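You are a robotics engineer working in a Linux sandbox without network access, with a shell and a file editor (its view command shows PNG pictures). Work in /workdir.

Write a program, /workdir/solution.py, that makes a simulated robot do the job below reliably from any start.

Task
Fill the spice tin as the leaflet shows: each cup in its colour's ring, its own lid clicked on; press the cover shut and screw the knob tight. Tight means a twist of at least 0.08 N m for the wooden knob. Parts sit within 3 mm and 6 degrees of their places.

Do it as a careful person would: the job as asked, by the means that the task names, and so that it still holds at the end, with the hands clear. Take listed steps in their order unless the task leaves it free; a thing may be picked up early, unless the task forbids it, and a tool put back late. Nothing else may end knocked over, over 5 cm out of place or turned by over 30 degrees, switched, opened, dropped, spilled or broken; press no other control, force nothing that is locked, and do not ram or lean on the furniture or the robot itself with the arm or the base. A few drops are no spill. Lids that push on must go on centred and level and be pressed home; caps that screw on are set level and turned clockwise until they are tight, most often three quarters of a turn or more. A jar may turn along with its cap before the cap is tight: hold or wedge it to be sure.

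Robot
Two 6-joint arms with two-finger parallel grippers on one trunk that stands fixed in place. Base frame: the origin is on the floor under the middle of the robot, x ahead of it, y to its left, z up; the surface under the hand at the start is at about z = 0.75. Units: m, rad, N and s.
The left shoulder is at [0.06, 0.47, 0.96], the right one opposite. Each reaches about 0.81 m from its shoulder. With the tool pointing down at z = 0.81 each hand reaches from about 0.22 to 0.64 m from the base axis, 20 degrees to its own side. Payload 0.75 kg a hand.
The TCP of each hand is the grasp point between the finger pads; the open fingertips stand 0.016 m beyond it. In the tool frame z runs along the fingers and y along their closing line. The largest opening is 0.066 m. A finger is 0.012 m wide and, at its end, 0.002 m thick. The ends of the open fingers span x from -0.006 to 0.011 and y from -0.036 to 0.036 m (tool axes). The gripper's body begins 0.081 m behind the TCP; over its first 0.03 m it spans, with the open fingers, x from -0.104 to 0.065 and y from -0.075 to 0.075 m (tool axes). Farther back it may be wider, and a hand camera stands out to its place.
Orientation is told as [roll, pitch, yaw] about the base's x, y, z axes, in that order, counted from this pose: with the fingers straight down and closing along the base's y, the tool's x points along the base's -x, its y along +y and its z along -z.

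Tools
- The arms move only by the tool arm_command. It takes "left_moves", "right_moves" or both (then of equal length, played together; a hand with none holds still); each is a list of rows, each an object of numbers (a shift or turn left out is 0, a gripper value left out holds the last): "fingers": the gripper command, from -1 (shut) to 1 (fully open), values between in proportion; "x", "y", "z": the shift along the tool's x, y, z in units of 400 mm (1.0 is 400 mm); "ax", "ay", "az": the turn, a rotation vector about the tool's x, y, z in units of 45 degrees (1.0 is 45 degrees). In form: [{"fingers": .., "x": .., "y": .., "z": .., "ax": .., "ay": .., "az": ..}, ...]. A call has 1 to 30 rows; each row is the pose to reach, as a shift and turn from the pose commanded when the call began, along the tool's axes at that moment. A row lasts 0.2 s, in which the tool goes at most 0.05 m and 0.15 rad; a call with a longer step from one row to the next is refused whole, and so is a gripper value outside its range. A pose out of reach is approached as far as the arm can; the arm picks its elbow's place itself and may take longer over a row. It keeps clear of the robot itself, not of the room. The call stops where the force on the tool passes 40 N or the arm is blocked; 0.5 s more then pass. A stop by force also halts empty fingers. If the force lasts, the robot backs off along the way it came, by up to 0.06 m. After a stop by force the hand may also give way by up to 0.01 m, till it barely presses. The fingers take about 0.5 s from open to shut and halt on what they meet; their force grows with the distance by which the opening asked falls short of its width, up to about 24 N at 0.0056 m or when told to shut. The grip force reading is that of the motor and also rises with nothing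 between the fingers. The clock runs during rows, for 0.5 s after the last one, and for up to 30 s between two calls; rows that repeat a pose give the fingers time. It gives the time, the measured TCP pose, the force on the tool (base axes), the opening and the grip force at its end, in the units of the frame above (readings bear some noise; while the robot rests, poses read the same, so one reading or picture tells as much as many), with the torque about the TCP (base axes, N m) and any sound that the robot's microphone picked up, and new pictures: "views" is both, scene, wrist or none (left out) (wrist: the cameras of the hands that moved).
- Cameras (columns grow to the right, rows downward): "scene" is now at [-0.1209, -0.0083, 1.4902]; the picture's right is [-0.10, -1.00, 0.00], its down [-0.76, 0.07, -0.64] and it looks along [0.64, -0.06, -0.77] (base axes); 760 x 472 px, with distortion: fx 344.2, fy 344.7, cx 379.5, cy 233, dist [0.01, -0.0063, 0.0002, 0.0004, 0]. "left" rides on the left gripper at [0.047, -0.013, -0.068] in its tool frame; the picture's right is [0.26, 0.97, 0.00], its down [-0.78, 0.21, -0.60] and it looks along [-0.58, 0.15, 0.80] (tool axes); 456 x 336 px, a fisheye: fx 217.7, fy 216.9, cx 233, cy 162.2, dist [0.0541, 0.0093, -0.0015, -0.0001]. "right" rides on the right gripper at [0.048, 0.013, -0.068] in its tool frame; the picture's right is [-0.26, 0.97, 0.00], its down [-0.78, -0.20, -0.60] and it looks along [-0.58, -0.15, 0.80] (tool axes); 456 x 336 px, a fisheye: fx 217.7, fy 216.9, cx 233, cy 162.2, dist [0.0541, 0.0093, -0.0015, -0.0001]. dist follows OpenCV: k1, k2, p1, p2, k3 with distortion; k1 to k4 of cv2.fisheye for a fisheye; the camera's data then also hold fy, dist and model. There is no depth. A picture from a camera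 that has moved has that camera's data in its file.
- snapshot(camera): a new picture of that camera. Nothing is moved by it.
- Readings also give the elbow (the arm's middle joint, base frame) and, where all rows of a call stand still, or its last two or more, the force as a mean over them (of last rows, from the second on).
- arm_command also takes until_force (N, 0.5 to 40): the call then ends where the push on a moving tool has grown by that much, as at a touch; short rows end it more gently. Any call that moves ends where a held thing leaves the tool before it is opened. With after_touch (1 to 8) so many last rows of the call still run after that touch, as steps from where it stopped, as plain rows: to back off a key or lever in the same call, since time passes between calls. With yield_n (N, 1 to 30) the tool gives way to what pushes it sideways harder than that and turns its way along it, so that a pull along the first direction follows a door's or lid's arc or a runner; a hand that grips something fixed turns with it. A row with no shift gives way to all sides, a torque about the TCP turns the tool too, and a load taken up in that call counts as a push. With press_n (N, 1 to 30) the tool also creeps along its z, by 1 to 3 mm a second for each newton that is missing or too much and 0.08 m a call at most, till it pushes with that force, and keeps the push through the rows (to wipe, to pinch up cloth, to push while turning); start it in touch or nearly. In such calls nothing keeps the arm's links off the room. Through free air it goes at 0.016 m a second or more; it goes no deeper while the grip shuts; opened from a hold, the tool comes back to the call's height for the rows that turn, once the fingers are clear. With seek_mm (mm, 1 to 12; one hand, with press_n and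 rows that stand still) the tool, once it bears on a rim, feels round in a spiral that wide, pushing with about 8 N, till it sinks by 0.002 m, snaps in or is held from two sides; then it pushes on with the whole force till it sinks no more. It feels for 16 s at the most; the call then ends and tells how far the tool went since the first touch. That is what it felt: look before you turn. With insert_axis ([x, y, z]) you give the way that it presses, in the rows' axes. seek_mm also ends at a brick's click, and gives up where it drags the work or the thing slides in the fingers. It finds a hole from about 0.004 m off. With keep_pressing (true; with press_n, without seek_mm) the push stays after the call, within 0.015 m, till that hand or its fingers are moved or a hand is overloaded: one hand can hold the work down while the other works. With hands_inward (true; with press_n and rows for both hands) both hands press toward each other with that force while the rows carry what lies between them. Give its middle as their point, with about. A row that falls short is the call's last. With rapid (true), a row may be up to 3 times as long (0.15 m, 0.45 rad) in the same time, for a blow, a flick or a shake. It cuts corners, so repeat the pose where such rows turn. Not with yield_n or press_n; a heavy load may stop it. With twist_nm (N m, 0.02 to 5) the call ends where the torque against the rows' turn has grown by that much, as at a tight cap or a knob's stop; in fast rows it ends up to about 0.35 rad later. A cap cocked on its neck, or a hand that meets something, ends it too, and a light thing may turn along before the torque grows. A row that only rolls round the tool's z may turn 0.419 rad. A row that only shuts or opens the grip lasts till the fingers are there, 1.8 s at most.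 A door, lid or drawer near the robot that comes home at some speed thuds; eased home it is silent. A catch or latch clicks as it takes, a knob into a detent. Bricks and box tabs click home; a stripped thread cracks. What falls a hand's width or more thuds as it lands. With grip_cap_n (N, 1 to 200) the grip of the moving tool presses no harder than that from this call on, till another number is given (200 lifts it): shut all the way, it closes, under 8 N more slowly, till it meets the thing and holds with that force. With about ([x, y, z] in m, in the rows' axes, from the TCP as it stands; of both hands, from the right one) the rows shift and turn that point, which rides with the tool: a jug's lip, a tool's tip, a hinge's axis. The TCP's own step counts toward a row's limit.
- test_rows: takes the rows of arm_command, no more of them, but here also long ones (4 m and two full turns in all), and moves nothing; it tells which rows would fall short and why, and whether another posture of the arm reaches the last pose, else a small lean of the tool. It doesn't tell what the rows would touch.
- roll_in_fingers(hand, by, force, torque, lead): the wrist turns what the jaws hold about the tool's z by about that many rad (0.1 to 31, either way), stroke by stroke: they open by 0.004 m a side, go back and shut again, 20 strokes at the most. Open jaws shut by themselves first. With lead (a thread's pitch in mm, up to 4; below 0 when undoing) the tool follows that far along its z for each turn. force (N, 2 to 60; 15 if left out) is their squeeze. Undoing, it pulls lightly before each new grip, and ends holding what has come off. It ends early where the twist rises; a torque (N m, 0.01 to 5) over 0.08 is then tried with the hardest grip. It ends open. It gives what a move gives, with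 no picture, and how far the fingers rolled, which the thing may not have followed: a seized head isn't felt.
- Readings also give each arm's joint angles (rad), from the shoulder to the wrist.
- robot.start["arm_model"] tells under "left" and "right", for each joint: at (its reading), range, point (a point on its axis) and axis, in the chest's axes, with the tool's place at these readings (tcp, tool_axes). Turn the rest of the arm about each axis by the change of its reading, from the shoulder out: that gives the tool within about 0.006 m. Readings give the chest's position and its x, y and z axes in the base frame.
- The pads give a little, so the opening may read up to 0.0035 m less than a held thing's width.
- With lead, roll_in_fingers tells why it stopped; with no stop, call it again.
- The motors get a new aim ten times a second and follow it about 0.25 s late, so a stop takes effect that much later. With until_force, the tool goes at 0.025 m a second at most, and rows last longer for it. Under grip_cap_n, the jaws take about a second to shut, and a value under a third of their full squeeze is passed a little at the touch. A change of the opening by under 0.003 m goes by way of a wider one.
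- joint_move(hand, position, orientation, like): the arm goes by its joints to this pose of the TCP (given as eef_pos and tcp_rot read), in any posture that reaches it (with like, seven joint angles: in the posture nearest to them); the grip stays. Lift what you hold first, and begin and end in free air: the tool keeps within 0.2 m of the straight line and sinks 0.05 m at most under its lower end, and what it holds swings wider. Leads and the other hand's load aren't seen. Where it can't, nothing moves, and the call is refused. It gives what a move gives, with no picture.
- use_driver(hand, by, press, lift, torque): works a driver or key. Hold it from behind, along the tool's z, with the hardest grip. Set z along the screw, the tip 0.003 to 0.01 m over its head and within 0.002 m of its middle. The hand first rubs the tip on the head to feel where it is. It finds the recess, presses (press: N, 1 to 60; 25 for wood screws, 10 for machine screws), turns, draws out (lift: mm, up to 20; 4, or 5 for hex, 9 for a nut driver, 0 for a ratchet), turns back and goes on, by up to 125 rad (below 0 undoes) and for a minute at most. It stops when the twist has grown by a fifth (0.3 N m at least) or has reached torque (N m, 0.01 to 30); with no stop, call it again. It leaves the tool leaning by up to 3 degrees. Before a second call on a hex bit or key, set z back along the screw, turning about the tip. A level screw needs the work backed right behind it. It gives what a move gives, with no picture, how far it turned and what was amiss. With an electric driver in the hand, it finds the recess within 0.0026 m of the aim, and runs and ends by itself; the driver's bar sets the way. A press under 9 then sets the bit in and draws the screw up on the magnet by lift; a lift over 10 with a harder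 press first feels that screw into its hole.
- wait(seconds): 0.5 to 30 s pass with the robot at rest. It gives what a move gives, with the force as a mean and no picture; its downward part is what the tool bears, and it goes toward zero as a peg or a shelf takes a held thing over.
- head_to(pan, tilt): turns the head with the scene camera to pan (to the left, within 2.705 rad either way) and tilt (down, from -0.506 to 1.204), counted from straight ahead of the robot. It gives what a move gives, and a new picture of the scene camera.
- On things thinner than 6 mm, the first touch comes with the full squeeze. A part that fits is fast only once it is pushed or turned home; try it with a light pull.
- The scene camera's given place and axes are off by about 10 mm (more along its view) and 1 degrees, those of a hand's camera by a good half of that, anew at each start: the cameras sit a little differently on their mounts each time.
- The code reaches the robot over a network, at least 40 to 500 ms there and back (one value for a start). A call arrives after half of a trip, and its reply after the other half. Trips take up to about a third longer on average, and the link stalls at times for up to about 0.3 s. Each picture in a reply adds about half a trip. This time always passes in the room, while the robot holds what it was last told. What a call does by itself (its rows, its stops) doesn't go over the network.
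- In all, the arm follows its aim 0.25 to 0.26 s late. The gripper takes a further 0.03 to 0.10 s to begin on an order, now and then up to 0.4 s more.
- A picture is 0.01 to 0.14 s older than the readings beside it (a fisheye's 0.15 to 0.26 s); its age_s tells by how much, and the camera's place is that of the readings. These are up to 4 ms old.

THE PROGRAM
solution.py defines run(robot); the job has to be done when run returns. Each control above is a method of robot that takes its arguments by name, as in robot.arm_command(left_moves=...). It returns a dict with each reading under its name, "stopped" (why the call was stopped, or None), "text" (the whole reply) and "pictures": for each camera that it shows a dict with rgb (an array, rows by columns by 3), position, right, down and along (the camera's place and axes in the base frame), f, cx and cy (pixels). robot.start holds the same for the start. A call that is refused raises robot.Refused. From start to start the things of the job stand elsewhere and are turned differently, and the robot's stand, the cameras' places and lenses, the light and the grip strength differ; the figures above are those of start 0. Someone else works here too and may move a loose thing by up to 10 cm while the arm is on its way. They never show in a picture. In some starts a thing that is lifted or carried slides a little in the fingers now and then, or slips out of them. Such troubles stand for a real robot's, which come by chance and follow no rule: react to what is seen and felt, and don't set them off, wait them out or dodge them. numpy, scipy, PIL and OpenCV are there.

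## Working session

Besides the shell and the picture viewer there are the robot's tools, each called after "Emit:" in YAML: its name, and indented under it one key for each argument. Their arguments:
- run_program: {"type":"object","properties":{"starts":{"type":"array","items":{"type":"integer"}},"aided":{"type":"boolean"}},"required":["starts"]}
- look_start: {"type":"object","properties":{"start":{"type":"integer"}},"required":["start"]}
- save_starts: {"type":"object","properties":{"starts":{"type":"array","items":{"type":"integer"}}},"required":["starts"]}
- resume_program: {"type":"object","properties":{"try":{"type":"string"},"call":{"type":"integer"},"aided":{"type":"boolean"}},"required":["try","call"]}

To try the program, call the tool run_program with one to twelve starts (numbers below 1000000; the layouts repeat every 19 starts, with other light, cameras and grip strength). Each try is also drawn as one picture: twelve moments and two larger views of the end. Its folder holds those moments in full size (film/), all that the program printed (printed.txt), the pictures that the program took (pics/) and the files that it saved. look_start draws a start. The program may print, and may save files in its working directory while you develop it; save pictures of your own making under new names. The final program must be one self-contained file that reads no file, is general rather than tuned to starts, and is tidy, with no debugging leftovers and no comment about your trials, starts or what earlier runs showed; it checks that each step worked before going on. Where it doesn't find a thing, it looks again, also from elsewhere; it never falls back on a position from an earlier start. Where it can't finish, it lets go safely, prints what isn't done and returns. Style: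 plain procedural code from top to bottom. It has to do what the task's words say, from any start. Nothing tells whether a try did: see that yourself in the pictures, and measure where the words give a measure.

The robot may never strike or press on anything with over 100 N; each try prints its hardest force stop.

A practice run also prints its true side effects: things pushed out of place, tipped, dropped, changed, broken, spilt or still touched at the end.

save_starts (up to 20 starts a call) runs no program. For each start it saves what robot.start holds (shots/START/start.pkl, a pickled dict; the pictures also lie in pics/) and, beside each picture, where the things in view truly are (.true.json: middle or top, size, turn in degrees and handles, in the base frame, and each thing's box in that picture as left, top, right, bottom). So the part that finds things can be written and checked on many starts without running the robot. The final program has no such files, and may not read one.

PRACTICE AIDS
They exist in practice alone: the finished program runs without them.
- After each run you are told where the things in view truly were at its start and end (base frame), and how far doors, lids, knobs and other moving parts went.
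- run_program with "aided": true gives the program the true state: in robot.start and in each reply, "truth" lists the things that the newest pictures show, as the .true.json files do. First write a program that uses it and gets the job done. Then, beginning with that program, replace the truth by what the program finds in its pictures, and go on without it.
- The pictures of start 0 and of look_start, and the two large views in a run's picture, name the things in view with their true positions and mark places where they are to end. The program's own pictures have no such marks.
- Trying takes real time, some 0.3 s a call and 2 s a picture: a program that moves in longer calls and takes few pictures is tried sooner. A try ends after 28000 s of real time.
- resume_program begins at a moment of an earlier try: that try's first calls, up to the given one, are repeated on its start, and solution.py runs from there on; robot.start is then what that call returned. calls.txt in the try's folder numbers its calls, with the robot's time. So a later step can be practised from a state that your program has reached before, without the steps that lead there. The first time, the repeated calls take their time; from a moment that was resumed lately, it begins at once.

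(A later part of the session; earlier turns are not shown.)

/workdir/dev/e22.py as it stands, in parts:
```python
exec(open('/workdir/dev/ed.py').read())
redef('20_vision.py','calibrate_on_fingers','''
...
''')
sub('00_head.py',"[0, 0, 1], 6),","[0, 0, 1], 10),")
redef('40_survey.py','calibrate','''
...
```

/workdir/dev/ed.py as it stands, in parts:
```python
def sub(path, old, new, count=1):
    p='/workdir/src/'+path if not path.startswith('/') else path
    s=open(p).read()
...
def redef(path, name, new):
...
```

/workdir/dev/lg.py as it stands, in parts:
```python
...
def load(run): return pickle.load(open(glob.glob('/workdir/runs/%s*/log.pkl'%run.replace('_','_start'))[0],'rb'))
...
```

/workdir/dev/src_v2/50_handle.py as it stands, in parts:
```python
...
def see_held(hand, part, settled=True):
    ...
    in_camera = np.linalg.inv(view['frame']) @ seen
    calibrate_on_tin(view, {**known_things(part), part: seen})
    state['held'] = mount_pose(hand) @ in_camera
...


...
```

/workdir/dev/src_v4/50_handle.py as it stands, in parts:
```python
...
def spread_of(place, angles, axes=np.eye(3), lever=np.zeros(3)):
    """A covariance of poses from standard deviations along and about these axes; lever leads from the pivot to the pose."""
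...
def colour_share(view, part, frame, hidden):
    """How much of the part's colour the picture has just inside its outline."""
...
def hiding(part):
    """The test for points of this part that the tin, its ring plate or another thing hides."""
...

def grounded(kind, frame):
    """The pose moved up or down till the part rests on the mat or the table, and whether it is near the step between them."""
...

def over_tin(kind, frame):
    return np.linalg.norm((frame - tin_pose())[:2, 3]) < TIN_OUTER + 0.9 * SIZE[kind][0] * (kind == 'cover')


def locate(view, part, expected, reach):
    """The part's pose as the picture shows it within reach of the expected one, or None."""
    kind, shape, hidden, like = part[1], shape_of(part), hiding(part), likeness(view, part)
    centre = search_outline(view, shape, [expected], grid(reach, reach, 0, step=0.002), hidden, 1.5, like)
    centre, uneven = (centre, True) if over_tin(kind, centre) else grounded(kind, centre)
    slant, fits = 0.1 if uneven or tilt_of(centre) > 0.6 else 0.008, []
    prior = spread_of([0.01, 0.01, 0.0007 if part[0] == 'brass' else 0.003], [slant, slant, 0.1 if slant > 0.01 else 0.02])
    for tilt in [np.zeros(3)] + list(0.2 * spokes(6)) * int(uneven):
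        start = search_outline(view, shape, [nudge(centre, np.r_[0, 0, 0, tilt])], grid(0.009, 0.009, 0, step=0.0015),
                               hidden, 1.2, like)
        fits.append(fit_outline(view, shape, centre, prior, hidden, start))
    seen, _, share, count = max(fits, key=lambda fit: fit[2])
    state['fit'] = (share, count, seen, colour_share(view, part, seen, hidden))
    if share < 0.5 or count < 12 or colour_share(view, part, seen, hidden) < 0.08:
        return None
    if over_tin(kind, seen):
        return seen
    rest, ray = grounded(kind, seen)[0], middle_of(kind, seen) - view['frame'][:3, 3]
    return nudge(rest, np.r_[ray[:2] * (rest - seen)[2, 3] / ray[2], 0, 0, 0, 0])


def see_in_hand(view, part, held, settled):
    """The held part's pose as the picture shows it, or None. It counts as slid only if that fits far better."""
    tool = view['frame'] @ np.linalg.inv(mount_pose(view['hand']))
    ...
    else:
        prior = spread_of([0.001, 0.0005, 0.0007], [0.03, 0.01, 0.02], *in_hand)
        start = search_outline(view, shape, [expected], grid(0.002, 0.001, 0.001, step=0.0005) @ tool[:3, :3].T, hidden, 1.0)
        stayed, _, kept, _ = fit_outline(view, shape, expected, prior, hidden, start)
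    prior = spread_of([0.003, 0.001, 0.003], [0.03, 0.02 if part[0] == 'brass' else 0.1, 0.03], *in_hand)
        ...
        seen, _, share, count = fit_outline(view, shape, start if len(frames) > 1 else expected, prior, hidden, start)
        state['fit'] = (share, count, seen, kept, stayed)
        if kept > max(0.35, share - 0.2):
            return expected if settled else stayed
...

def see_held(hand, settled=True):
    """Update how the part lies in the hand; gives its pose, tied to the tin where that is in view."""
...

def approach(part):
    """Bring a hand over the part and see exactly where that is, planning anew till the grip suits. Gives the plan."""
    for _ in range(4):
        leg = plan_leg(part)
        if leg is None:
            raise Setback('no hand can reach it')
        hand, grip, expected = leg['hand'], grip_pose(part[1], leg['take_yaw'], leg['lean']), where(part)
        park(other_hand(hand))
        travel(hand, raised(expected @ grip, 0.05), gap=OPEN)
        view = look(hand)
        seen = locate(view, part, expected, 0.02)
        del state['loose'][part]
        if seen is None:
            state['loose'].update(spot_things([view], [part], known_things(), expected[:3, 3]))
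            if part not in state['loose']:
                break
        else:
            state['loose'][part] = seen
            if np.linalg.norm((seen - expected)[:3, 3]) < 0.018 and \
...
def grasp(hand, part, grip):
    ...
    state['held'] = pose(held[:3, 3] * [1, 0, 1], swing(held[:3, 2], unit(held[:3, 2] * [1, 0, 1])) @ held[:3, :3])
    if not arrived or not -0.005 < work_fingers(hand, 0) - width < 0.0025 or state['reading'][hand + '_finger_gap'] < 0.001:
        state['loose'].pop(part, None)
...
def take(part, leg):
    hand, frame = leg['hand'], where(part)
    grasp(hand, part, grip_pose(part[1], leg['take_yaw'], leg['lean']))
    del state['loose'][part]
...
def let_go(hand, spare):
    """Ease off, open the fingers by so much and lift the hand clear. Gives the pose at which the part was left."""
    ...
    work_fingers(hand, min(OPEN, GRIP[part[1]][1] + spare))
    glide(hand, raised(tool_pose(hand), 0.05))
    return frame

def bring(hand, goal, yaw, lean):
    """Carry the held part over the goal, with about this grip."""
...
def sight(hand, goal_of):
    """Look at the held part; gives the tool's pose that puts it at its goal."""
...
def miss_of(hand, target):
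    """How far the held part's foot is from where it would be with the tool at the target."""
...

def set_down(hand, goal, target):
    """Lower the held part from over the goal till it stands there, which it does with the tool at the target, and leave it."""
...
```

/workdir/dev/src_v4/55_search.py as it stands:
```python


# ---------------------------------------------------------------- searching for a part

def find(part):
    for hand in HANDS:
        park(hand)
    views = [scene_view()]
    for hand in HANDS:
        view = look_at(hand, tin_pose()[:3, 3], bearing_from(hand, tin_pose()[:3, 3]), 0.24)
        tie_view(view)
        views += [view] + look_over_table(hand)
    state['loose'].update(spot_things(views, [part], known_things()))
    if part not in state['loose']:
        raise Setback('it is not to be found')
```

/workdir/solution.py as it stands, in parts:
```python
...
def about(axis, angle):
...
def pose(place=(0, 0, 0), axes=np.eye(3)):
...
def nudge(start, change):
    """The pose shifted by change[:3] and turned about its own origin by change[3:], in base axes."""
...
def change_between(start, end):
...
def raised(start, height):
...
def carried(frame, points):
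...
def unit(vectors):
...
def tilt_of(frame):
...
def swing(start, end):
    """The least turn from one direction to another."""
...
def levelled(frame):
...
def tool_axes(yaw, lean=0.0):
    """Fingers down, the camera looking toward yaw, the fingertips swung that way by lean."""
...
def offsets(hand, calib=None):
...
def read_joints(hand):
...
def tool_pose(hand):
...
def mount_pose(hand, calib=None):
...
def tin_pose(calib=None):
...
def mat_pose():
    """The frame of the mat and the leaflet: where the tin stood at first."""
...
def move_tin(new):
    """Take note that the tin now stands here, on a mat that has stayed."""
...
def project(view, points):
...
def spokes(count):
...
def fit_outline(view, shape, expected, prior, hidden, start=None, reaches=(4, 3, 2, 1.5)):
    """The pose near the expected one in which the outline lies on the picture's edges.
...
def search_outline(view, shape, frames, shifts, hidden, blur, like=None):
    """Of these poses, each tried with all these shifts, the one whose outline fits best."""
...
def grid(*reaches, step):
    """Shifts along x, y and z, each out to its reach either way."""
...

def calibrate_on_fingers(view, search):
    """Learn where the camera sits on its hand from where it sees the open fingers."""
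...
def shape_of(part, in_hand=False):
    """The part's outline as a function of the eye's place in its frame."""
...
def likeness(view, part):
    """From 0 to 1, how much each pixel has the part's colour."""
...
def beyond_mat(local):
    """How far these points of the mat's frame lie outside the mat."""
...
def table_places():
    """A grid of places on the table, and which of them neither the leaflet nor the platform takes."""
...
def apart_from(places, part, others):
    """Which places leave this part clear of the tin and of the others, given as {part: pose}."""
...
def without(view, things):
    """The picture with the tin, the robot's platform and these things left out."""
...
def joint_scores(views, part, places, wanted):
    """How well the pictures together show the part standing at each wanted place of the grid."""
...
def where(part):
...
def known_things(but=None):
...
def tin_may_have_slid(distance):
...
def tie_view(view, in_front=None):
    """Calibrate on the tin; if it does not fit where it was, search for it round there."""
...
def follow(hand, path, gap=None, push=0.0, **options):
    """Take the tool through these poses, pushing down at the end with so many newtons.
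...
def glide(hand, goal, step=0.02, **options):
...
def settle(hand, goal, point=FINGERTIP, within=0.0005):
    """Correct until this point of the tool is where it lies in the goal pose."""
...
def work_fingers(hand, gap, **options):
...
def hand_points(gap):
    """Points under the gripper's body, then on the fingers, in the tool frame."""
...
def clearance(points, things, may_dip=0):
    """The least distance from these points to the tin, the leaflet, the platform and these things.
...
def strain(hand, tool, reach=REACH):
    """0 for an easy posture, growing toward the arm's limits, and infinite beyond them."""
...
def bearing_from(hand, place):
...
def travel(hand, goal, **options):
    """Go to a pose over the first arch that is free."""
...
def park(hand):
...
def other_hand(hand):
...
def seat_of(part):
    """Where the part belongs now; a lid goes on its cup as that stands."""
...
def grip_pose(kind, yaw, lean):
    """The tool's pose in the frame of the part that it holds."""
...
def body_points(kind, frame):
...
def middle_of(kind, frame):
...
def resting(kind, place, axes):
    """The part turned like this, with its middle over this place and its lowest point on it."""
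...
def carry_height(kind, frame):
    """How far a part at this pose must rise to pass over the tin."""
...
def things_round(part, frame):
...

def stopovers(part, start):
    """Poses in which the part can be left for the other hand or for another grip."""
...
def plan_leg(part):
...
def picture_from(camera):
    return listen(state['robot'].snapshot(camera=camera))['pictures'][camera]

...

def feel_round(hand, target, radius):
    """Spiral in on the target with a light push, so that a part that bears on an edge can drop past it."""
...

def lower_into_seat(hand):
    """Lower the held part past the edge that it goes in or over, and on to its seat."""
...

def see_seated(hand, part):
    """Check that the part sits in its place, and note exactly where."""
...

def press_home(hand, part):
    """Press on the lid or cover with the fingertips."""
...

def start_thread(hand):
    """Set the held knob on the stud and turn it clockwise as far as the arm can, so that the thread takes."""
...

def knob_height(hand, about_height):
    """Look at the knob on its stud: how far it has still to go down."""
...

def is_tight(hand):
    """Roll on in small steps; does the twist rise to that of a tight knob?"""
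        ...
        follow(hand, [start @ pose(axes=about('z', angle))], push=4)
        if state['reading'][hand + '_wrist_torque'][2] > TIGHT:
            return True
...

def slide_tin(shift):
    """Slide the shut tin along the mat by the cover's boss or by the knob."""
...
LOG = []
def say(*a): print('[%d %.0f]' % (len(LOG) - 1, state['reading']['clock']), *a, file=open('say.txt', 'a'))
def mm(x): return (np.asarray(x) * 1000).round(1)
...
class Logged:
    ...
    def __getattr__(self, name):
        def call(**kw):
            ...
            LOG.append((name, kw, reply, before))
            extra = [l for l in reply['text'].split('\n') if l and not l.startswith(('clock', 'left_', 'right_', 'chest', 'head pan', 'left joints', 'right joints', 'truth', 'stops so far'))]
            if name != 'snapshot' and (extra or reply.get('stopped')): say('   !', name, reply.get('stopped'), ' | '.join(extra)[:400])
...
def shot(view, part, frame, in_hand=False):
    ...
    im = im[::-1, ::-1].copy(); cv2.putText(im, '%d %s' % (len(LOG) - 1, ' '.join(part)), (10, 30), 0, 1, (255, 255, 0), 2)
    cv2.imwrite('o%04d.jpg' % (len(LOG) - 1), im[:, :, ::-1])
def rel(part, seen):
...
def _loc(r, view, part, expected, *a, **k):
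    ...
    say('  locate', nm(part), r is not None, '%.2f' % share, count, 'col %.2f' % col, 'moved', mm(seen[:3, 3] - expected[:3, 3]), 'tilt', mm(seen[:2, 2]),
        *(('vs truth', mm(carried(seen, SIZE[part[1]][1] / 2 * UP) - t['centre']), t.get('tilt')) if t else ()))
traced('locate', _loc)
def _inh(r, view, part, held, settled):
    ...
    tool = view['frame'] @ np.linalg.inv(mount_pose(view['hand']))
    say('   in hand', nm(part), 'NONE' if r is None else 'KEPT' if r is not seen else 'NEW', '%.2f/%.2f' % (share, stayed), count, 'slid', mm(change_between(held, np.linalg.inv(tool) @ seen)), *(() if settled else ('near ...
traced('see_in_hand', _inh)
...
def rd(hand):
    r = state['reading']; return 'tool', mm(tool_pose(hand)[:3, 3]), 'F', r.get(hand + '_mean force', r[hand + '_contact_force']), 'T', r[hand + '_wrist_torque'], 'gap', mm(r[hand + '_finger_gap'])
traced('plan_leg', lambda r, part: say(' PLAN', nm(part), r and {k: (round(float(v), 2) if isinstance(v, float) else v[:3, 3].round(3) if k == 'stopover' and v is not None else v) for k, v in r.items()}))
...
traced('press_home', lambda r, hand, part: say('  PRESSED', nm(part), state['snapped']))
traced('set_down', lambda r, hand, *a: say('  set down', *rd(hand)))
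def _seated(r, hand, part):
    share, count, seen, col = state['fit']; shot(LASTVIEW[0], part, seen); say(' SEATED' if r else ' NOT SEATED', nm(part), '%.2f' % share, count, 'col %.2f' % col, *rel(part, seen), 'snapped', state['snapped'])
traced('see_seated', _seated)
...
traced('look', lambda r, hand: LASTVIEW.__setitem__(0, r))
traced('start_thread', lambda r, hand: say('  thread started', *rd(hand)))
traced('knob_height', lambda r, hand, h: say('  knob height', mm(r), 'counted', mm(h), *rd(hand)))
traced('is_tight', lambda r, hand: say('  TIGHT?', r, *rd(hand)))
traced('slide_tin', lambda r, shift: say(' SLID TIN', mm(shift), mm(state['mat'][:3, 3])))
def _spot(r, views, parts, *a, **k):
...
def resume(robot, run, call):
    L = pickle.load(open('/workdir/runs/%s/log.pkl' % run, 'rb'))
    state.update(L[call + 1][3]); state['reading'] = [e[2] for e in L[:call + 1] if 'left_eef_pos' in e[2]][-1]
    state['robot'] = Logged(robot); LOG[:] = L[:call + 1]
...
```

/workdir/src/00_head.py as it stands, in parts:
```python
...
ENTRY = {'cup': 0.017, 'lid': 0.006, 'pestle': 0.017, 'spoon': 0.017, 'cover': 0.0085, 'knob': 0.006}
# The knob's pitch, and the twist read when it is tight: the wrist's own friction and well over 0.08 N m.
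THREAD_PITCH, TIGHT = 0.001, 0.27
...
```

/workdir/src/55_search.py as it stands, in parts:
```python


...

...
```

```bash
cd /workdir && cat > dev/e23.py <<'E'
exec(open('/workdir/dev/ed.py').read())
F='50_handle.py'
redef(F,'grounded','''
def over_tin(kind, frame):
    return off_centre(frame[:3, 3]) < TIN_OUTER + 0.9 * SIZE[kind][0] * (kind == 'cover')


def step_tilt(kind, frame):
    """How far a part may lean at this pose because it stands across the mat's edge, or on something in the tin."""
    beyond = beyond_mat(carried(np.linalg.inv(mat_pose()), frame[:3, 3]))
    uneven = over_tin(kind, frame) or -0.012 < beyond < SIZE[kind][0] + 0.012 and kind not in ('pestle', 'spoon')
    return min(0.2, 0.005 / SIZE[kind][0]) if uneven else 0


def grounded(kind, frame):
    """The pose moved up or down till the part rests on the mat or the table."""
    if over_tin(kind, frame):
        return frame
    across_edge = 0 < step_tilt(kind, frame) < 2 * tilt_of(frame) < 1.2
    on_mat = beyond_mat(carried(np.linalg.inv(mat_pose()), frame[:3, 3])) < 0.012 and not across_edge
    return raised(frame, mat_pose()[2, 3] + (MAT_Z if on_mat else TABLE_Z) - body_points(kind, frame)[:, 2].min())
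''')
s=open('/workdir/src/'+F).read()
old='''def over_tin(kind, frame):
    return np.linalg.norm((frame - tin_pose())[:2, 3]) < TIN_OUTER + 0.9 * SIZE[kind][0] * (kind == 'cover')


'''
sub(F,old,'')
redef(F,'locate','''
def locate(view, part, expected, reach):
    """How surely the picture shows the part within reach of the expected pose, and its pose there.

    A part counts as leaning only if that fits clearly better."""
    kind, hidden, like, standing = part[1], hiding(part), likeness(view, part), tilt_of(expected) < 0.6
    shape = shape_of(part, in_sleeve=standing and part[0] == 'brass')
    centre = search_outline(view, shape, [expected], grid(reach, reach, 0, step=0.002), hidden, 1.5, like)
    centre = grounded(kind, levelled(centre) if standing else centre)
    lean, fits = step_tilt(kind, centre), []
    tries = [(0, 0.008 if standing else 0.1, np.zeros(3))] + [(0.1, lean / 2, lean * way) for way in spokes(6) if lean]
    for handicap, slant, tilt in tries:
        leaning = grounded(kind, nudge(centre, np.r_[0, 0, 0, tilt]))
        start = search_outline(view, shape, [leaning], grid(0.009, 0.009, 0, step=0.0015), hidden, 1.2, like)
        depth = 0.0007 if part[0] == 'brass' and not over_tin(kind, centre) else 0.003
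        prior = spread_of([0.01, 0.01, depth], [slant, slant, 0.02 if standing else 0.1])
        seen, _, share, count = fit_outline(view, shape, leaning, prior, hidden, start)
        plausible = count >= 12 and colour_share(view, part, seen, hidden) > 0.08
        fits.append((share * plausible - handicap, share * plausible, seen))
    _, share, seen = max(fits, key=lambda fit: fit[0])
    rest, ray = grounded(kind, seen), middle_of(kind, seen) - view['frame'][:3, 3]
    return share, nudge(rest, np.r_[ray[:2] * (rest - seen)[2, 3] / ray[2], 0, 0, 0, 0])
''')
sub(F,'''        prior = spread_of([0.001, 0.0005, 0.0007], [0.03, 0.01, 0.02], *in_hand)
        start = search_outline(view, shape, [expected], grid(0.002, 0.001, 0.001, step=0.0005) @ tool[:3, :3].T, hidden, 1.0)
''','''        # The part's place comes from a picture taken over it, and is least sure along that line of sight.
        sight_line = unit((middle_of(part[1], expected) - HOVER * UP - view['frame'][:3, 3]) @ tool[:3, :3] * [1, 0, 1])
        sight_line = tool[:3, :3] @ sight_line
        prior = spread_of([0.001, 0.0005, 0.0007], [0.03, 0.01, 0.02], *in_hand)
        prior[:3, :3] += np.outer(sight_line, sight_line) * 0.003 ** 2
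        starts = [nudge(expected, np.r_[along * sight_line, 0, 0, 0]) for along in np.arange(-3, 4) * 0.0015]
        start = search_outline(view, shape, starts, grid(0.0015, 0.001, 0.0005, step=0.0005) @ tool[:3, :3].T, hidden, 1.0)
''')
sub(F,"        state['fit'] = (share, count, seen, kept, stayed)\n","")
redef(F,'approach','''
def approach(part):
    """Bring a hand over the part and see exactly where that is, planning anew till the grip suits. Gives the plan."""
    for _ in range(4):
        leg = plan_leg(part)
        hand, grip, expected = leg['hand'], grip_pose(part[1], leg['take_yaw'], leg['lean']), where(part)
        park(other_hand(hand))
        travel(hand, raised(expected @ grip, HOVER), gap=OPEN)
        share, seen = locate(look(hand), part, expected, 0.02)
        if share < SEEN:
            break
        state['loose'][part] = seen
        if np.linalg.norm((seen - expected)[:3, 3]) < 0.012 and hold_cost(hand, part, seen, seen @ grip, 0.014) < leg['take_cost'] + 0.8:
            return leg
    doubt(part, where(part))
    state['failed'].append((hand, leg['lean']))
    raise Setback('it is not where it was')
''')
redef(F,'grasp','''
def grasp(hand, part, yaw, lean):
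    """Go down from over the part, shut the fingers on it and check that they hold it."""
    frame, width = where(part), GRIP[part[1]][1]
    tool = frame @ grip_pose(part[1], yaw, lean)
    if glide(hand, raised(tool, 0.025), gap=min(OPEN, width + 0.014)) and glide(hand, tool, 0.01):
        settle(hand, tool, within=0.0015)
    held = np.linalg.inv(tool_pose(hand)) @ frame
    arrived = np.linalg.norm(carried(held, GRIP[part[1]][0] * UP) - PAD) < 0.004
    if not arrived or not max(0.0008, width - 0.005) < work_fingers(hand, 0) < width + 0.0025:
        doubt(part, frame)
        state['failed'].append((hand, lean))
        raise Setback('the fingers did not get hold of it')
    state['held'] = pose(held[:3, 3] * [1, 0, 1], swing(held[:3, 2], unit(held[:3, 2] * [1, 0, 1])) @ held[:3, :3])
    state['holding'][hand] = part
''')
sub(F,"grasp(hand, part, grip_pose(part[1], leg['take_yaw'], leg['lean']))","grasp(hand, part, leg['take_yaw'], leg['lean'])")
sub(F,"    glide(hand, raised(tool_pose(hand), 0.05))\n    return frame","    glide(hand, raised(tool_pose(hand), HOVER))\n    return frame")
sub('00_head.py',"# The knob's pitch,","# What a part that is dropped over the tin comes to lie on.\nLANDING_Z = {'cup': 0.0, 'lid': 0.024, 'pestle': 0.0, 'spoon': 0.0, 'cover': 0.0445, 'knob': 0.0492}\n# The knob's pitch,")
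open('/workdir/src/55_search.py','w').write('''

# ---------------------------------------------------------------- searching for a part

def distance_from(place, places):
    return np.linalg.norm((places - place)[..., :2], axis=-1)


def guesses(views, part, near, reach):
    """Poses in which the pictures may show the part within reach of a place, the likeliest first."""
    kind, (places, free) = part[1], table_places()
    others = {other: at for other, at in state['loose'].items()
              if other not in state['unsure'] and other[0] != part[0] and other[1] != 'sleeve'}
    inside, wanted = off_centre(places) < TIN_INNER - 0.005, distance_from(near, places) < reach
    places[inside, 2] = tin_pose()[2, 3] + LANDING_Z[kind]
    regions = ((wanted & free & beside_tin(places, kind) & apart_from(places, part, others), True), (wanted & inside, False))
    regions = [(region, [without(view, others, tin) for view in views]) for region, tin in regions if region.any()]
    found = []
    for axes in attitudes(kind):
        scores = sum((joint_scores(masked, part, axes, places, region) for region, masked in regions), 0.0 * free)
        for _ in range(3):
            place = best_place(scores, places)
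            found.append((scores.max() + 0.03 * (axes[2, 2] > 0.9), resting(kind, place, axes)))
            scores[distance_from(place, places) < 0.02 + SIZE[kind][0]] = 0
    return [frame for score, frame in sorted(found, key=lambda guess: -guess[0]) if score > 0.08]


def close_views(place):
    """Pictures of a place from three sides."""
    views = []
    for hand in sorted(HANDS, key=lambda hand: distance_from(place, SHOULDER[hand])):
        for turned in (0, 0.9, -0.9):
            if len(views) < 3 and (view := look_at(hand, place, bearing_from(hand, place) + turned, 0.19)):
                tie_view(view)
                views.append(view)
    return views


def examine(part, place):
    """Look closely whether the part lies about this place, and note how. Gives the pictures."""
    views, best = close_views(place), (0, None)
    for guess in guesses(views, part, place, 0.04)[:5] + [seat_of(part)] * int(distance_from(place, seat_of(part)[:3, 3]) < 0.04):
        fits = sorted((locate(view, part, guess, 0.006) for view in views), key=lambda fit: -fit[0])
        best = max(best, (sum(share for share, _ in fits[:2]) / 2, fits[0][1]) if fits else best, key=lambda fit: fit[0])
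    if best[0] >= SEEN:
        for other, at in list(state['loose'].items()):
            if other[1] != 'sleeve' and distance_from(middle_of(part[1], best[1]), middle_of(other[1], at)) < 0.012:
                doubt(other, at)
        state['loose'][part] = best[1]
        state['unsure'].discard(part)
    return views


def look_everywhere():
    for hand in HANDS:
        park(hand)
    views, middle = [scene_view()], tin_pose()[:3, 3]
    for hand in HANDS:
        if view := look_at(hand, middle, bearing_from(hand, middle), 0.24):
            tie_view(view)
            views.append(view)
        views += look_over_table(hand)
    return views


def follow_up(part, frames, count):
    """Examine so many different places of these guesses, till the part is found."""
    while frames and count and part in state['unsure']:
        place = middle_of(part[1], frames[0])
        examine(part, place)
        frames, count = [at for at in frames if distance_from(place, middle_of(part[1], at)) > 0.035], count - 1


def find(part):
    """Look for the part where it was, then round there, then everywhere."""
    state['unsure'].add(part)
    if part in state['loose']:
        last = middle_of(part[1], state['loose'].pop(part))
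        views = examine(part, last)
        if part in state['unsure']:
            follow_up(part, guesses(views, part, last, 0.14), 2)
    if part in state['unsure']:
        follow_up(part, guesses(look_everywhere(), part, tin_pose()[:3, 3], 1.0), 4)
    if part in state['unsure']:
        raise Setback('it is not to be found')
''')
E
python dev/e23.py; cat > src/60_job.py <<'E'


# ---------------------------------------------------------------- putting parts into the tin

def feel_round(hand, target, radius):
    """Spiral in on the target with a light push, so that a part that bears on an edge can drop past it."""
    angles = np.arange(1, 17) * np.pi / 4
    radii = radius * np.minimum(1, 2 - 2 * angles / angles[-1])
    follow(hand, [nudge(target, [r * np.cos(a), r * np.sin(a), 0, 0, 0, 0]) for a, r in zip(angles, radii)], push=1.5)


def hover(hand):
    """Centre the held part just over its seat; gives the tool's pose with the part seated."""
    part = state['holding'][hand]
    height, target = ENTRY[part[1]] + (0.008 if part == KNOB else 0.004), sight(hand, seat_of)
    if cramp_cost(carried(target, hand_points(min(OPEN, GRIP[part[1]][1] + 0.006))), things_round(part, seat_of(part))) > 6 \
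            or strain(hand, target, REACH + 0.005) == np.inf:
        raise Setback('it lies badly in the fingers')
    for _ in range(4):
        miss = miss_of(hand, target)
        glide(hand, raised(target, max(miss[2], height) if np.hypot(*miss[:2]) > 0.015 else height + 0.002), 0.015)
        target = sight(hand, seat_of)
        if np.linalg.norm(change_between(raised(target, height), tool_pose(hand)) * [1, 1, 0.4, 0.1, 0.1, 0]) < 0.003:
            break
    settle(hand, raised(target, height), state['held'][:3, 3], 0.0007)
    return target


def correct_by_touch(hand, height):
    """The held part stands on the edge at this reckoned height: it was misjudged along the camera's line of sight."""
    tool, kind = tool_pose(hand), state['holding'][hand][1]
    frame = tool @ state['held']
    ray = unit(frame[:3, 3] - (tool @ mount_pose(hand))[:3, 3])
    shift = ray * np.clip(0.8 * (ENTRY[kind] - height) / ray[2], -0.005, 0.005)
    state['held'] = np.linalg.inv(tool) @ nudge(frame, np.r_[shift, 0, 0, 0])


def lower_into_seat(hand):
    """Lower the held part past the edge that it goes in or over, and on to its seat."""
    part = state['holding'][hand]
    entry, snaps, hidden_by_hole = ENTRY[part[1]], part[1] in ('lid', 'cover'), part in (PESTLE, SPOON)
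    for attempt in range(5):
        target = hover(hand)
        glide(hand, raised(target, entry - 0.0045), 0.003, push=1)
        if miss_of(hand, target)[2] > entry - 0.003 and not state['snapped']:
            feel_round(hand, raised(target, entry - 0.0045), 0.0015 + 0.0004 * attempt)
        if snaps and not state['snapped']:
            glide(hand, raised(target, -0.001), 0.004, push=5)
        for below, height in () if snaps else ((entry - 0.002, entry - 0.008), (entry - 0.005, -0.001)):
            if miss_of(hand, target)[2] < below:
                glide(hand, raised(target, height), 0.004, push=2)
        height = miss_of(hand, target)[2]
        if state['snapped'] or max(height, 0 if hidden_by_hole else miss_of(hand, sight(hand, seat_of))[2]) < 0.42 * entry:
            return
        if hidden_by_hole and height > entry - 0.006:
            correct_by_touch(hand, height)
        glide(hand, raised(target, entry + 0.014), 0.01)
    raise Setback('it does not go into its place')


def see_seated(hand, part):
    """Check that the part sits in its place, and note exactly where."""
    view = look(hand)
    tie_view(view, {part: seat_of(part)})
    seat, shape, hidden = seat_of(part), shape_of(part), hiding(part)
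    start = search_outline(view, shape, [seat], grid(0.003, 0.003, 0, step=0.001), hidden, 1.0, likeness(view, part))
    seen, _, share, _ = fit_outline(view, shape, seat, spread_of([0.002, 0.002, 0.0004], [0.01, 0.01, 0.05]), hidden, start)
    seated = share > 0.38 and colour_share(view, part, seen, hidden) > 0.05
    if seated:
        note_placed(part, seen)
    return seated


def note_placed(part, frame):
    seat = seat_of(part)
    state['loose'].pop(part, None)
    state['placed'][part] = np.linalg.inv(tin_pose()) @ pose([*frame[:2, 3], seat[2, 3]], seat[:3, :3])


def press_home(hand, part):
    """Press on the lid or cover with the fingertips till it snaps."""
    axes, top = tool_pose(hand)[:3, :3], carried(seat_of(part), SIZE[part[1]][1] * UP)
    touch = pose(top - axes @ FINGERTIP, axes)
    glide(hand, raised(touch, 0.015), gap=0.044 if part == COVER else 0.024)
    glide(hand, touch, 0.004)
    for push in (8, 14, 22):
        if not state['snapped']:
            glide(hand, touch, push=push)
    glide(hand, raised(touch, HOVER), 0.015)
    work_fingers(hand, OPEN)


def seat_part(hand, part):
    """Put the held part in its place. A lid and the cover must be heard to snap, the rest must be seen to sit."""
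    state['snapped'] = False
    lower_into_seat(hand)
    left_at = let_go(hand, 0.006)
    doubt(part, left_at)
    if part[1] in ('lid', 'cover'):
        if not state['snapped']:
            press_home(hand, part)
        if state['snapped'] and not see_seated(hand, part):
            note_placed(part, seat_of(part))
    else:
        for turned in (0.7, -0.7, None):
            if not see_seated(hand, part) and turned:
                look_at(hand, left_at[:3, 3], bearing_from(hand, left_at[:3, 3]) + turned, 0.17)
            else:
                break
    if part not in state['placed']:
        raise Setback('it does not sit in its place')
    state['unsure'].discard(part)


# ---------------------------------------------------------------- the knob

def screwing_pose(hand, roll, height):
    """The tool upright on the stud's axis, rolled from straight ahead, its pads on the knob at this height."""
    seat = seat_of(KNOB)[:3, 3]
    return pose(seat + (height + 0.017 + PAD[2]) * UP, tool_axes(bearing_from(hand, seat) + roll))


def screwing_cost(hand):
    return max(strain(hand, screwing_pose(hand, 0, height)) for height in (0, 0.02))


def start_thread(hand):
    """Set the held knob on the stud and turn it clockwise as far as the arm can, so that the thread takes."""
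    on_stud, path = raised(hover(hand), ENTRY['knob']), []
    glide(hand, raised(on_stud, -0.001), 0.003, push=1)
    for angle in np.arange(0.12, 4.6, 0.12):
        path.append(turned_about(on_stud @ state['held'], on_stud, -angle))
        if strain(hand, path[-1]) == np.inf:
            break
    follow(hand, path[:-1], push=3)
    let_go(hand, 0.012)
    state['on_stud'] = True


def knob_is_off():
    state['on_stud'] = False
    doubt(KNOB, seat_of(KNOB))
    raise Setback('it is not on its stud')


def knob_height(hand, reckoned):
    """Look at the knob on its stud: how far it has still to go down. Unseen, it counts as being where it is reckoned."""
    view = look(hand)
    tin_may_have_slid(0.0015)
    tie_view(view, {KNOB: raised(seat_of(KNOB), reckoned)})
    share, seen = locate(view, KNOB, raised(seat_of(KNOB), reckoned), 0.002)
    if share < SEEN:
        return reckoned
    if off_centre(seen[:3, 3]) > 0.007:
        knob_is_off()
    return np.clip((seen - seat_of(KNOB))[2, 3], 0, ENTRY['knob'])


def is_tight(hand):
    """Roll on in small steps; does the twist rise to that of a tight knob?"""
    start = tool_pose(hand)
    for angle in np.arange(0.06, 0.5, 0.06):
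        if read_joints(hand)[5] > 2.95:
            break
        follow(hand, [start @ pose(axes=about('z', angle))], push=6)
        if state['reading'][hand + '_wrist_torque'][2] > TIGHT:
            return True
    return False


def tighten():
    """Turn the knob down its stud stroke by stroke, till it is tight on a cover that is still shut."""
    hand, height = min(HANDS, key=screwing_cost), ENTRY['knob'] - 0.0005
    park(other_hand(hand))
    travel(hand, screwing_pose(hand, 2.7, 0.025), gap=0.044)
    for _ in range(12):
        if not state['snapped']:
            press_home(hand, COVER)
        seen_height = knob_height(hand, height)
        glide(hand, screwing_pose(hand, 2.62, height), 0.01, gap=0.044)
        settle(hand, screwing_pose(hand, 2.55, height), PAD, 0.001)
        if abs(work_fingers(hand, 0) - GRIP['knob'][1]) > 0.005:
            knob_is_off()
        stopped = not follow(hand, [screwing_pose(hand, roll, height) for roll in np.arange(2.45, -2.4, -0.13)], push=6, twist_nm=0.13)
        height = max(0, height - (read_joints(hand)[5] + 2.55) * THREAD_PITCH / (2 * np.pi))
        tight = (stopped or state['reading'][hand + '_wrist_torque'][2] > 0.17) and min(height, seen_height) < 0.003 and is_tight(hand)
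        glide(hand, tool_pose(hand))
        work_fingers(hand, 0.044)
        if tight and state['snapped']:
            glide(hand, raised(tool_pose(hand), 0.03))
            knob_height(hand, 0)
            note_placed(KNOB, seat_of(KNOB))
            return
        back = read_joints(hand)[5]
        follow(hand, [screwing_pose(hand, roll, height) for roll in np.linspace(-back, 2.7, 15)[1:]], rapid=True)
    raise Setback('it does not get tight')


def slide_tin(shift):
    """Slide the shut tin along the mat by the cover's boss or by the knob."""
    part = KNOB if KNOB in state['placed'] else COVER
    ways = [(cost, key[:2], yaw) for key, (cost, yaw) in holds(part, where(part), 0.014).items()]
    if not ways:
        raise Setback('no hand can reach the tin')
    _, (hand, lean), yaw = min(ways)
    park(other_hand(hand))
    travel(hand, raised(where(part) @ grip_pose(part[1], yaw, lean), HOVER), gap=OPEN)
    tie_view(look(hand))
    grasp(hand, part, yaw, lean)
    start = tool_pose(hand)
    glide(hand, nudge(start, np.r_[shift, 0, 0, 0]), 0.005, push=5)
    moved = (tool_pose(hand) - start)[:3, 3] * [1, 1, 0]
    move_tin(nudge(tin_pose(), np.r_[moved, 0, 0, 0]))
    state['slid'] = state['slid'] + moved
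    let_go(hand, 0.014)
    tin_may_have_slid(0.003)
    tie_view(look(hand))
    if not state['snapped']:
        press_home(hand, COVER)


def shift_for_knob():
    """The least shift of the tin with which one hand can take the knob and one can turn it on the stud."""
    home, best = tin_pose(), (np.inf, np.zeros(3))
    for shift in [np.zeros(3)] + [reach * way for reach in (0.02, 0.04, 0.06) for way in spokes(12) if way[0] < 0]:
        cost = 1.5 * shift.any() + 25 * np.linalg.norm(shift)
        if cost < best[0] and home[0, 3] + shift[0] > PLATFORM_EDGE + TIN_OUTER + 0.02:
            move_tin(nudge(home, np.r_[shift, 0, 0, 0]))
            cost += min(map(screwing_cost, HANDS)) + min(holds(KNOB, where(KNOB), 0.014).values(), default=[np.inf])[0]
            best = min(best, (cost, shift), key=lambda option: option[0])
    move_tin(home)
    return best[1]


# ---------------------------------------------------------------- the job

def advance(part):
    """Take the part one leg on its way."""
    if part == KNOB and state['on_stud']:
        tighten()
        return
    if part not in state['loose'] or part in state['unsure']:
        find(part)
    if part[1] in ('pestle', 'spoon', 'cup') and tilt_of(where(part)) < 0.1 and \
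            np.linalg.norm((where(part) - seat_of(part))[:3, 3]) < 0.004:
        note_placed(part, where(part))
        return
    if part == KNOB and not state['slid'].any() and not over_tin('knob', where(part)) and (shift := shift_for_knob()).any():
        slide_tin(shift)
    leg = approach(part)
    hand, goal = leg['hand'], seat_of(part) if leg['stopover'] is None else leg['stopover']
    take(part, leg)
    bring(hand, goal, leg['leave_yaw'], leg['lean'])
    if leg['stopover'] is not None:
        set_down(hand, goal, sight(hand, lambda part: goal))
    elif part == KNOB:
        start_thread(hand)
    else:
        seat_part(hand, part)


def put_aside(hand):
    """Stand what the hand still holds on the mat."""
    part = state['holding'][hand]
    glide(hand, raised(tool_pose(hand), carry_height(part[1], tool_pose(hand) @ state['held'])))
    frame, options = tool_pose(hand) @ state['held'], []
    for place in free_places(part, 40):
        for yaw in np.radians(np.arange(0, 360, 20)):
            goal = resting(part[1], place, about('z', yaw) @ (levelled(frame) if tilt_of(frame) < 0.8 else frame)[:3, :3])
            options.append((hold_cost(hand, part, goal, goal @ np.linalg.inv(state['held']), 0.014)
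                            + np.linalg.norm(place - frame[:3, 3]), goal))
    if min((cost for cost, _ in options), default=np.inf) == np.inf:
        raise Setback('there is no room to put it down')
    goal = min(options, key=lambda option: option[0])[1]
    travel(hand, raised(goal, carry_height(part[1], goal)) @ np.linalg.inv(state['held']))
    set_down(hand, goal, goal @ np.linalg.inv(state['held']))


def free_hands():
    """After a setback: put down what is held, and take a hand that is low among the things up clear of them."""
    for hand in HANDS:
        if state['holding'].get(hand) in state['placed']:
            let_go(hand, 0.014)
        elif hand in state['holding']:
            put_aside(hand)
        elif (rise := tin_pose()[2, 3] + 0.1 - tool_pose(hand)[2, 3]) > 0:
            work_fingers(hand, min(OPEN, state['reading'][hand + '_finger_gap'] + 0.006))
            glide(hand, raised(tool_pose(hand), min(rise, 0.07)))


def persist(name, step, done):
    """Repeat a step till it is done, freeing the hands after each setback."""
    state['failed'], stumbled = [], False
    for _ in range(12):
        try:
            if stumbled:
                free_hands()
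            stumbled = False
            if done():
                return
            step()
        except Setback as setback:
            print(f'{name}: {setback}')
            state['setbacks'], stumbled = state['setbacks'] + 1, True
    if not done():
        raise Setback(f'gave up on the {name}')


def run(robot):
    begin(robot)
    try:
        persist('survey', survey, lambda: state['loose'])
        for part in PARTS:
            persist(' '.join(part), lambda: advance(part), lambda: part in state['placed'])
        persist("tin's return", lambda: slide_tin(-state['slid']), lambda: np.linalg.norm(state['slid']) < 0.012)
        print('The tin is filled, shut and screwed tight.')
    except Setback as setback:
        print(f"Not finished: {setback}. Still to do: {', '.join(' '.join(part) for part in PARTS if part not in state['placed'])}.")
    for step in (free_hands, lambda: park('left'), lambda: park('right')):
        try:
            step()
        except Setback as setback:
            print(f'Clearing the hands: {setback}')
E
cat > dev/logger.py <<'E'


# ---- development only
import pickle, copy, zlib
np.set_printoptions(precision=4, suppress=True, linewidth=170)
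LOG = []; FITS = []; LIMIT = [1900]
def say(*a): print('[%d %.0f]' % (len(LOG) - 1, state['reading']['clock']), *a, file=open('say.txt', 'a'))
def mm(x): return (np.asarray(x) * 1000).round(1)
def snap(): return copy.deepcopy({k: v for k, v in state.items() if k not in ('robot', 'reading')})
class OutOfTime(Exception): pass
class Logged:
    def __init__(self, robot): self.r = robot; self.start = robot.start; self.Refused = robot.Refused; LOG.append(('start', {}, robot.start, None))
    def __getattr__(self, name):
        def call(**kw):
            if state['reading']['clock'] > LIMIT[0]: raise OutOfTime
            before = snap()
            reply = getattr(self.r, name)(**kw)
            LOG.append((name, kw, reply, before))
            extra = [l for l in reply['text'].split('\n') if l and not l.startswith(('clock', 'left_', 'right_', 'chest', 'head pan', 'left joints', 'right joints', 'truth', 'stops so far'))]
            if name != 'snapshot' and (extra or reply.get('stopped')): say('   !', name, ' | '.join(extra)[:300] or reply.get('stopped'))
            return reply
        return call
def dump(): pickle.dump(LOG + [('end', {}, {}, snap())], open('log.pkl', 'wb'))
def truth(name):
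    words = name.split()
    for e in LOG[::-1]:
        for t in e[2].get('truth', []) or []:
            if t['name'].split()[0] == words[0] and t['name'].split()[-1] == words[-1]: return t

def traced(name, after=None, before=None):
    f = globals()[name]
    def g(*a, **k):
        if before: before(*a, **k)
        r = f(*a, **k)
        if after: after(r, *a, **k)
        return r
    globals()[name] = g
def nm(part): return '-'.join(part)
traced('fit_outline', lambda r, v, s, e, *a, **k: FITS.append(r + (e,)))
def clear_fits(*a, **k): FITS.clear()
traced('calibrate_on_tin', lambda r, v, *a, **k: say('    tin', v['hand'], r, '%.2f' % FITS[-1][2], FITS[-1][3], mm(change_between(FITS[-1][4], FITS[-1][0])), 'at', mm(tin_pose()[:3, 3])))
traced('calibrate_on_fingers', lambda r, vs: say(' FINGERS', vs[0]['hand'], sorted(f[3] for f in FITS)[::-1], mm(offsets(vs[0]['hand'])[6:])), clear_fits)
ROOM = [0]
def _room(hand, path, *a, **k):
    part = state['holding'].get(hand); pts = hand_points(OPEN)[::3]
    if part: pts = np.vstack([pts, body_points(part[1], state['held'])])
    ROOM[0] = min(clearance(carried(t, pts), known_things(part)) for t in path[1:-1]) if INTRAVEL else 0
INTRAVEL = []
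traced('follow', before=lambda *a, **k: (_room(*a, **k), INTRAVEL.clear()))
traced('travel', lambda r, h, goal, *a, **k: say('   travel', h, goal[:3, 3].round(3), 'room', mm(ROOM[0]), 'err', mm(change_between(goal, tool_pose(h)))), lambda *a, **k: INTRAVEL.append(1))
def shot(view, part, frame, in_hand=False):
    rows = shape_of(part, in_hand)(carried(np.linalg.inv(frame), view['frame'][:3, 3]))
    im = cv2.resize((255 * (view['image'] / 255) ** 0.8).astype(np.uint8), None, fx=2, fy=2, interpolation=cv2.INTER_CUBIC)
    for u in project(view, carried(frame, rows[:, :3])):
        x, y = ((u + .5) * 2 - .5).round().astype(int)
        if 0 <= x < im.shape[1] - 1 and 0 <= y < im.shape[0] - 1: im[y:y + 2, x:x + 2] = (255, 0, 255)
    im = im[::-1, ::-1].copy(); cv2.putText(im, '%d %s' % (len(LOG) - 1, ' '.join(part)), (10, 30), 0, 1, (255, 255, 0), 2)
    cv2.imwrite('o%04d.jpg' % (len(LOG) - 1), im[:, :, ::-1])
def rel(part, seen):
    if seen is None: return ('unseen',)
    r = np.linalg.inv(seat_of(part) if part[1] != 'lid' or (part[0], 'cup') in state['placed'] else tin_pose()) @ seen
    return 'seat', mm(r[:3, 3]), 'tilt', mm(r[:2, 2])
def vs_truth(part, seen):
    t = truth(' '.join(part))
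    return ('vs truth', mm(middle_of(part[1], seen) - t['centre']), t.get('tilt')) if t else ()
EXAM = []
def _loc(r, view, part, expected, *a, **k):
    share, seen = r
    if EXAM: EXAM.append((share, view, seen)); return
    shot(view, part, seen)
    say('  locate', nm(part), share >= SEEN, '%.2f' % share, ' '.join('%.2f' % f[2] for f in FITS), 'moved', mm(seen[:3, 3] - expected[:3, 3]), 'tilt', mm(seen[:2, 2]), *vs_truth(part, seen))
traced('locate', _loc, clear_fits)
def _exam(r, part, place):
    if len(EXAM) > 1: shot(max(EXAM[1:], key=lambda e: e[0])[1], part, max(EXAM[1:], key=lambda e: e[0])[2])
    found = part not in state['unsure']
    say(' EXAMINED', nm(part), place.round(3), found, ' '.join('%.2f' % e[0] for e in EXAM[1:]), *((where(part)[:3, 3].round(3), 'tilt %.2f' % tilt_of(where(part)), *vs_truth(part, where(part))) if found else ())); EXAM.clear()
traced('examine', _exam, lambda *a: EXAM.__setitem__(slice(None), [1]))
def _inh(r, view, part, held, settled):
    stayed, seen = FITS[0], FITS[-1]; shot(view, part, seen[0] if r is None else r, True)
    tool = view['frame'] @ np.linalg.inv(mount_pose(view['hand']))
    say('   in hand', nm(part), 'NONE' if r is None else 'KEPT' if r is not seen[0] else 'NEW', '%.2f/%.2f' % (seen[2], stayed[2]), seen[3], 'slid', mm(change_between(held, np.linalg.inv(tool) @ seen[0])), *(() if settled else ('near', mm(change_between(held, np.linalg.inv(tool) @ stayed[0])))), 'gap', mm(view['gap']))
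traced('see_in_hand', _inh, clear_fits)
traced('see_held', lambda r, hand, **k: say('   held', *rel(state['holding'][hand], r)))
def rd(hand):
    r = state['reading']; return 'tool', mm(tool_pose(hand)[:3, 3]), 'F', r.get(hand + '_mean force', r[hand + '_contact_force']), 'T', r[hand + '_wrist_torque'], 'gap', mm(r[hand + '_finger_gap'])
traced('plan_leg', lambda r, part: say(' PLAN', nm(part), r and {k: (round(float(v), 2) if isinstance(v, float) else (v[:3, 3].round(3), round(float(tilt_of(v)), 1)) if k == 'stopover' and v is not None else v) for k, v in r.items()}))
traced('advance', before=lambda part: say('ADVANCE', nm(part)))
traced('grasp', lambda r, hand, part, *a: say('  grasped', nm(part), *rd(hand)))
TARGET = [None]; STEPS = []
def _hover(r, hand): TARGET[0] = r; STEPS.clear(); say('  hover', nm(state['holding'][hand]), mm(miss_of(hand, r)))
traced('hover', _hover)
traced('follow', lambda r, hand, *a, **k: STEPS.append(float(mm(miss_of(hand, TARGET[0])[2]))) if TARGET[0] is not None and k.get('push') else None)
traced('feel_round', lambda r, hand, target, radius: say('  FEEL', nm(state['holding'][hand]), STEPS, mm(miss_of(hand, TARGET[0])), state['snapped'], *rd(hand)))
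traced('correct_by_touch', lambda r, hand, h: say('  TOUCH', mm(h), STEPS))
traced('lower_into_seat', lambda r, hand: say('  lowered', nm(state['holding'][hand]), STEPS, 'snapped', state['snapped'], *rd(hand)))
traced('press_home', lambda r, hand, part: say('  PRESSED', nm(part), state['snapped']))
traced('set_down', lambda r, hand, *a: say('  set down', *rd(hand)))
def _seated(r, hand, part):
    seen, _, share, count, _ = FITS[-1]; shot(LASTVIEW[0], part, seen); say(' SEATED' if r else ' NOT SEATED', nm(part), '%.2f' % share, count, *rel(part, seen), 'snapped', state['snapped'])
traced('see_seated', _seated)
LASTVIEW = [None]
traced('look', lambda r, hand: LASTVIEW.__setitem__(0, r))
traced('start_thread', lambda r, hand: say('  thread started', *rd(hand)))
traced('knob_height', lambda r, hand, h: say('  knob height', mm(r), 'counted', mm(h), *rd(hand)))
traced('is_tight', lambda r, hand: say('  TIGHT?', r, *rd(hand)))
traced('slide_tin', lambda r, shift: say(' SLID TIN', mm(shift), mm(state['slid'])))
traced('spot_things', lambda r, views: say(' MAP', ' | '.join('%s %s' % (nm(p), mm(r[p][:2, 3] - tin_pose()[:2, 3]).round() if p in r else None) for p in PARTS)))
traced('guesses', lambda r, views, part, near, reach: say('  guesses', reach, len(r), ' '.join('%s %.1f' % (middle_of(part[1], f)[:2].round(3), tilt_of(f)) for f in r[:5])))
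_print = print
def print(*a, **k):
    _print(*a, **k)
    if 'file' not in k: say('PRINT', *a)
def resume(robot, run, call):
    L = pickle.load(open('/workdir/runs/%s/log.pkl' % run, 'rb'))
    state.update(L[call + 1][3]); state['reading'] = [e[2] for e in L[:call + 1] if 'left_eef_pos' in e[2]][-1]
    state['robot'] = Logged(robot); LOG[:] = L[:call + 1]
E
cat > dev/full.py <<'E'
job = run
def run(robot):
    try:
        job(Logged(robot))
    except OutOfTime:
        say('OUT OF TIME')
    except Exception:
        import traceback; say('CRASH', traceback.format_exc()); raise
    finally:
        dump()
E
dev/build.sh full; python -m pyflakes solution.py 2>&1 | head
```

```text
1958 solution.py
python3.13: No module named pyflakes
```

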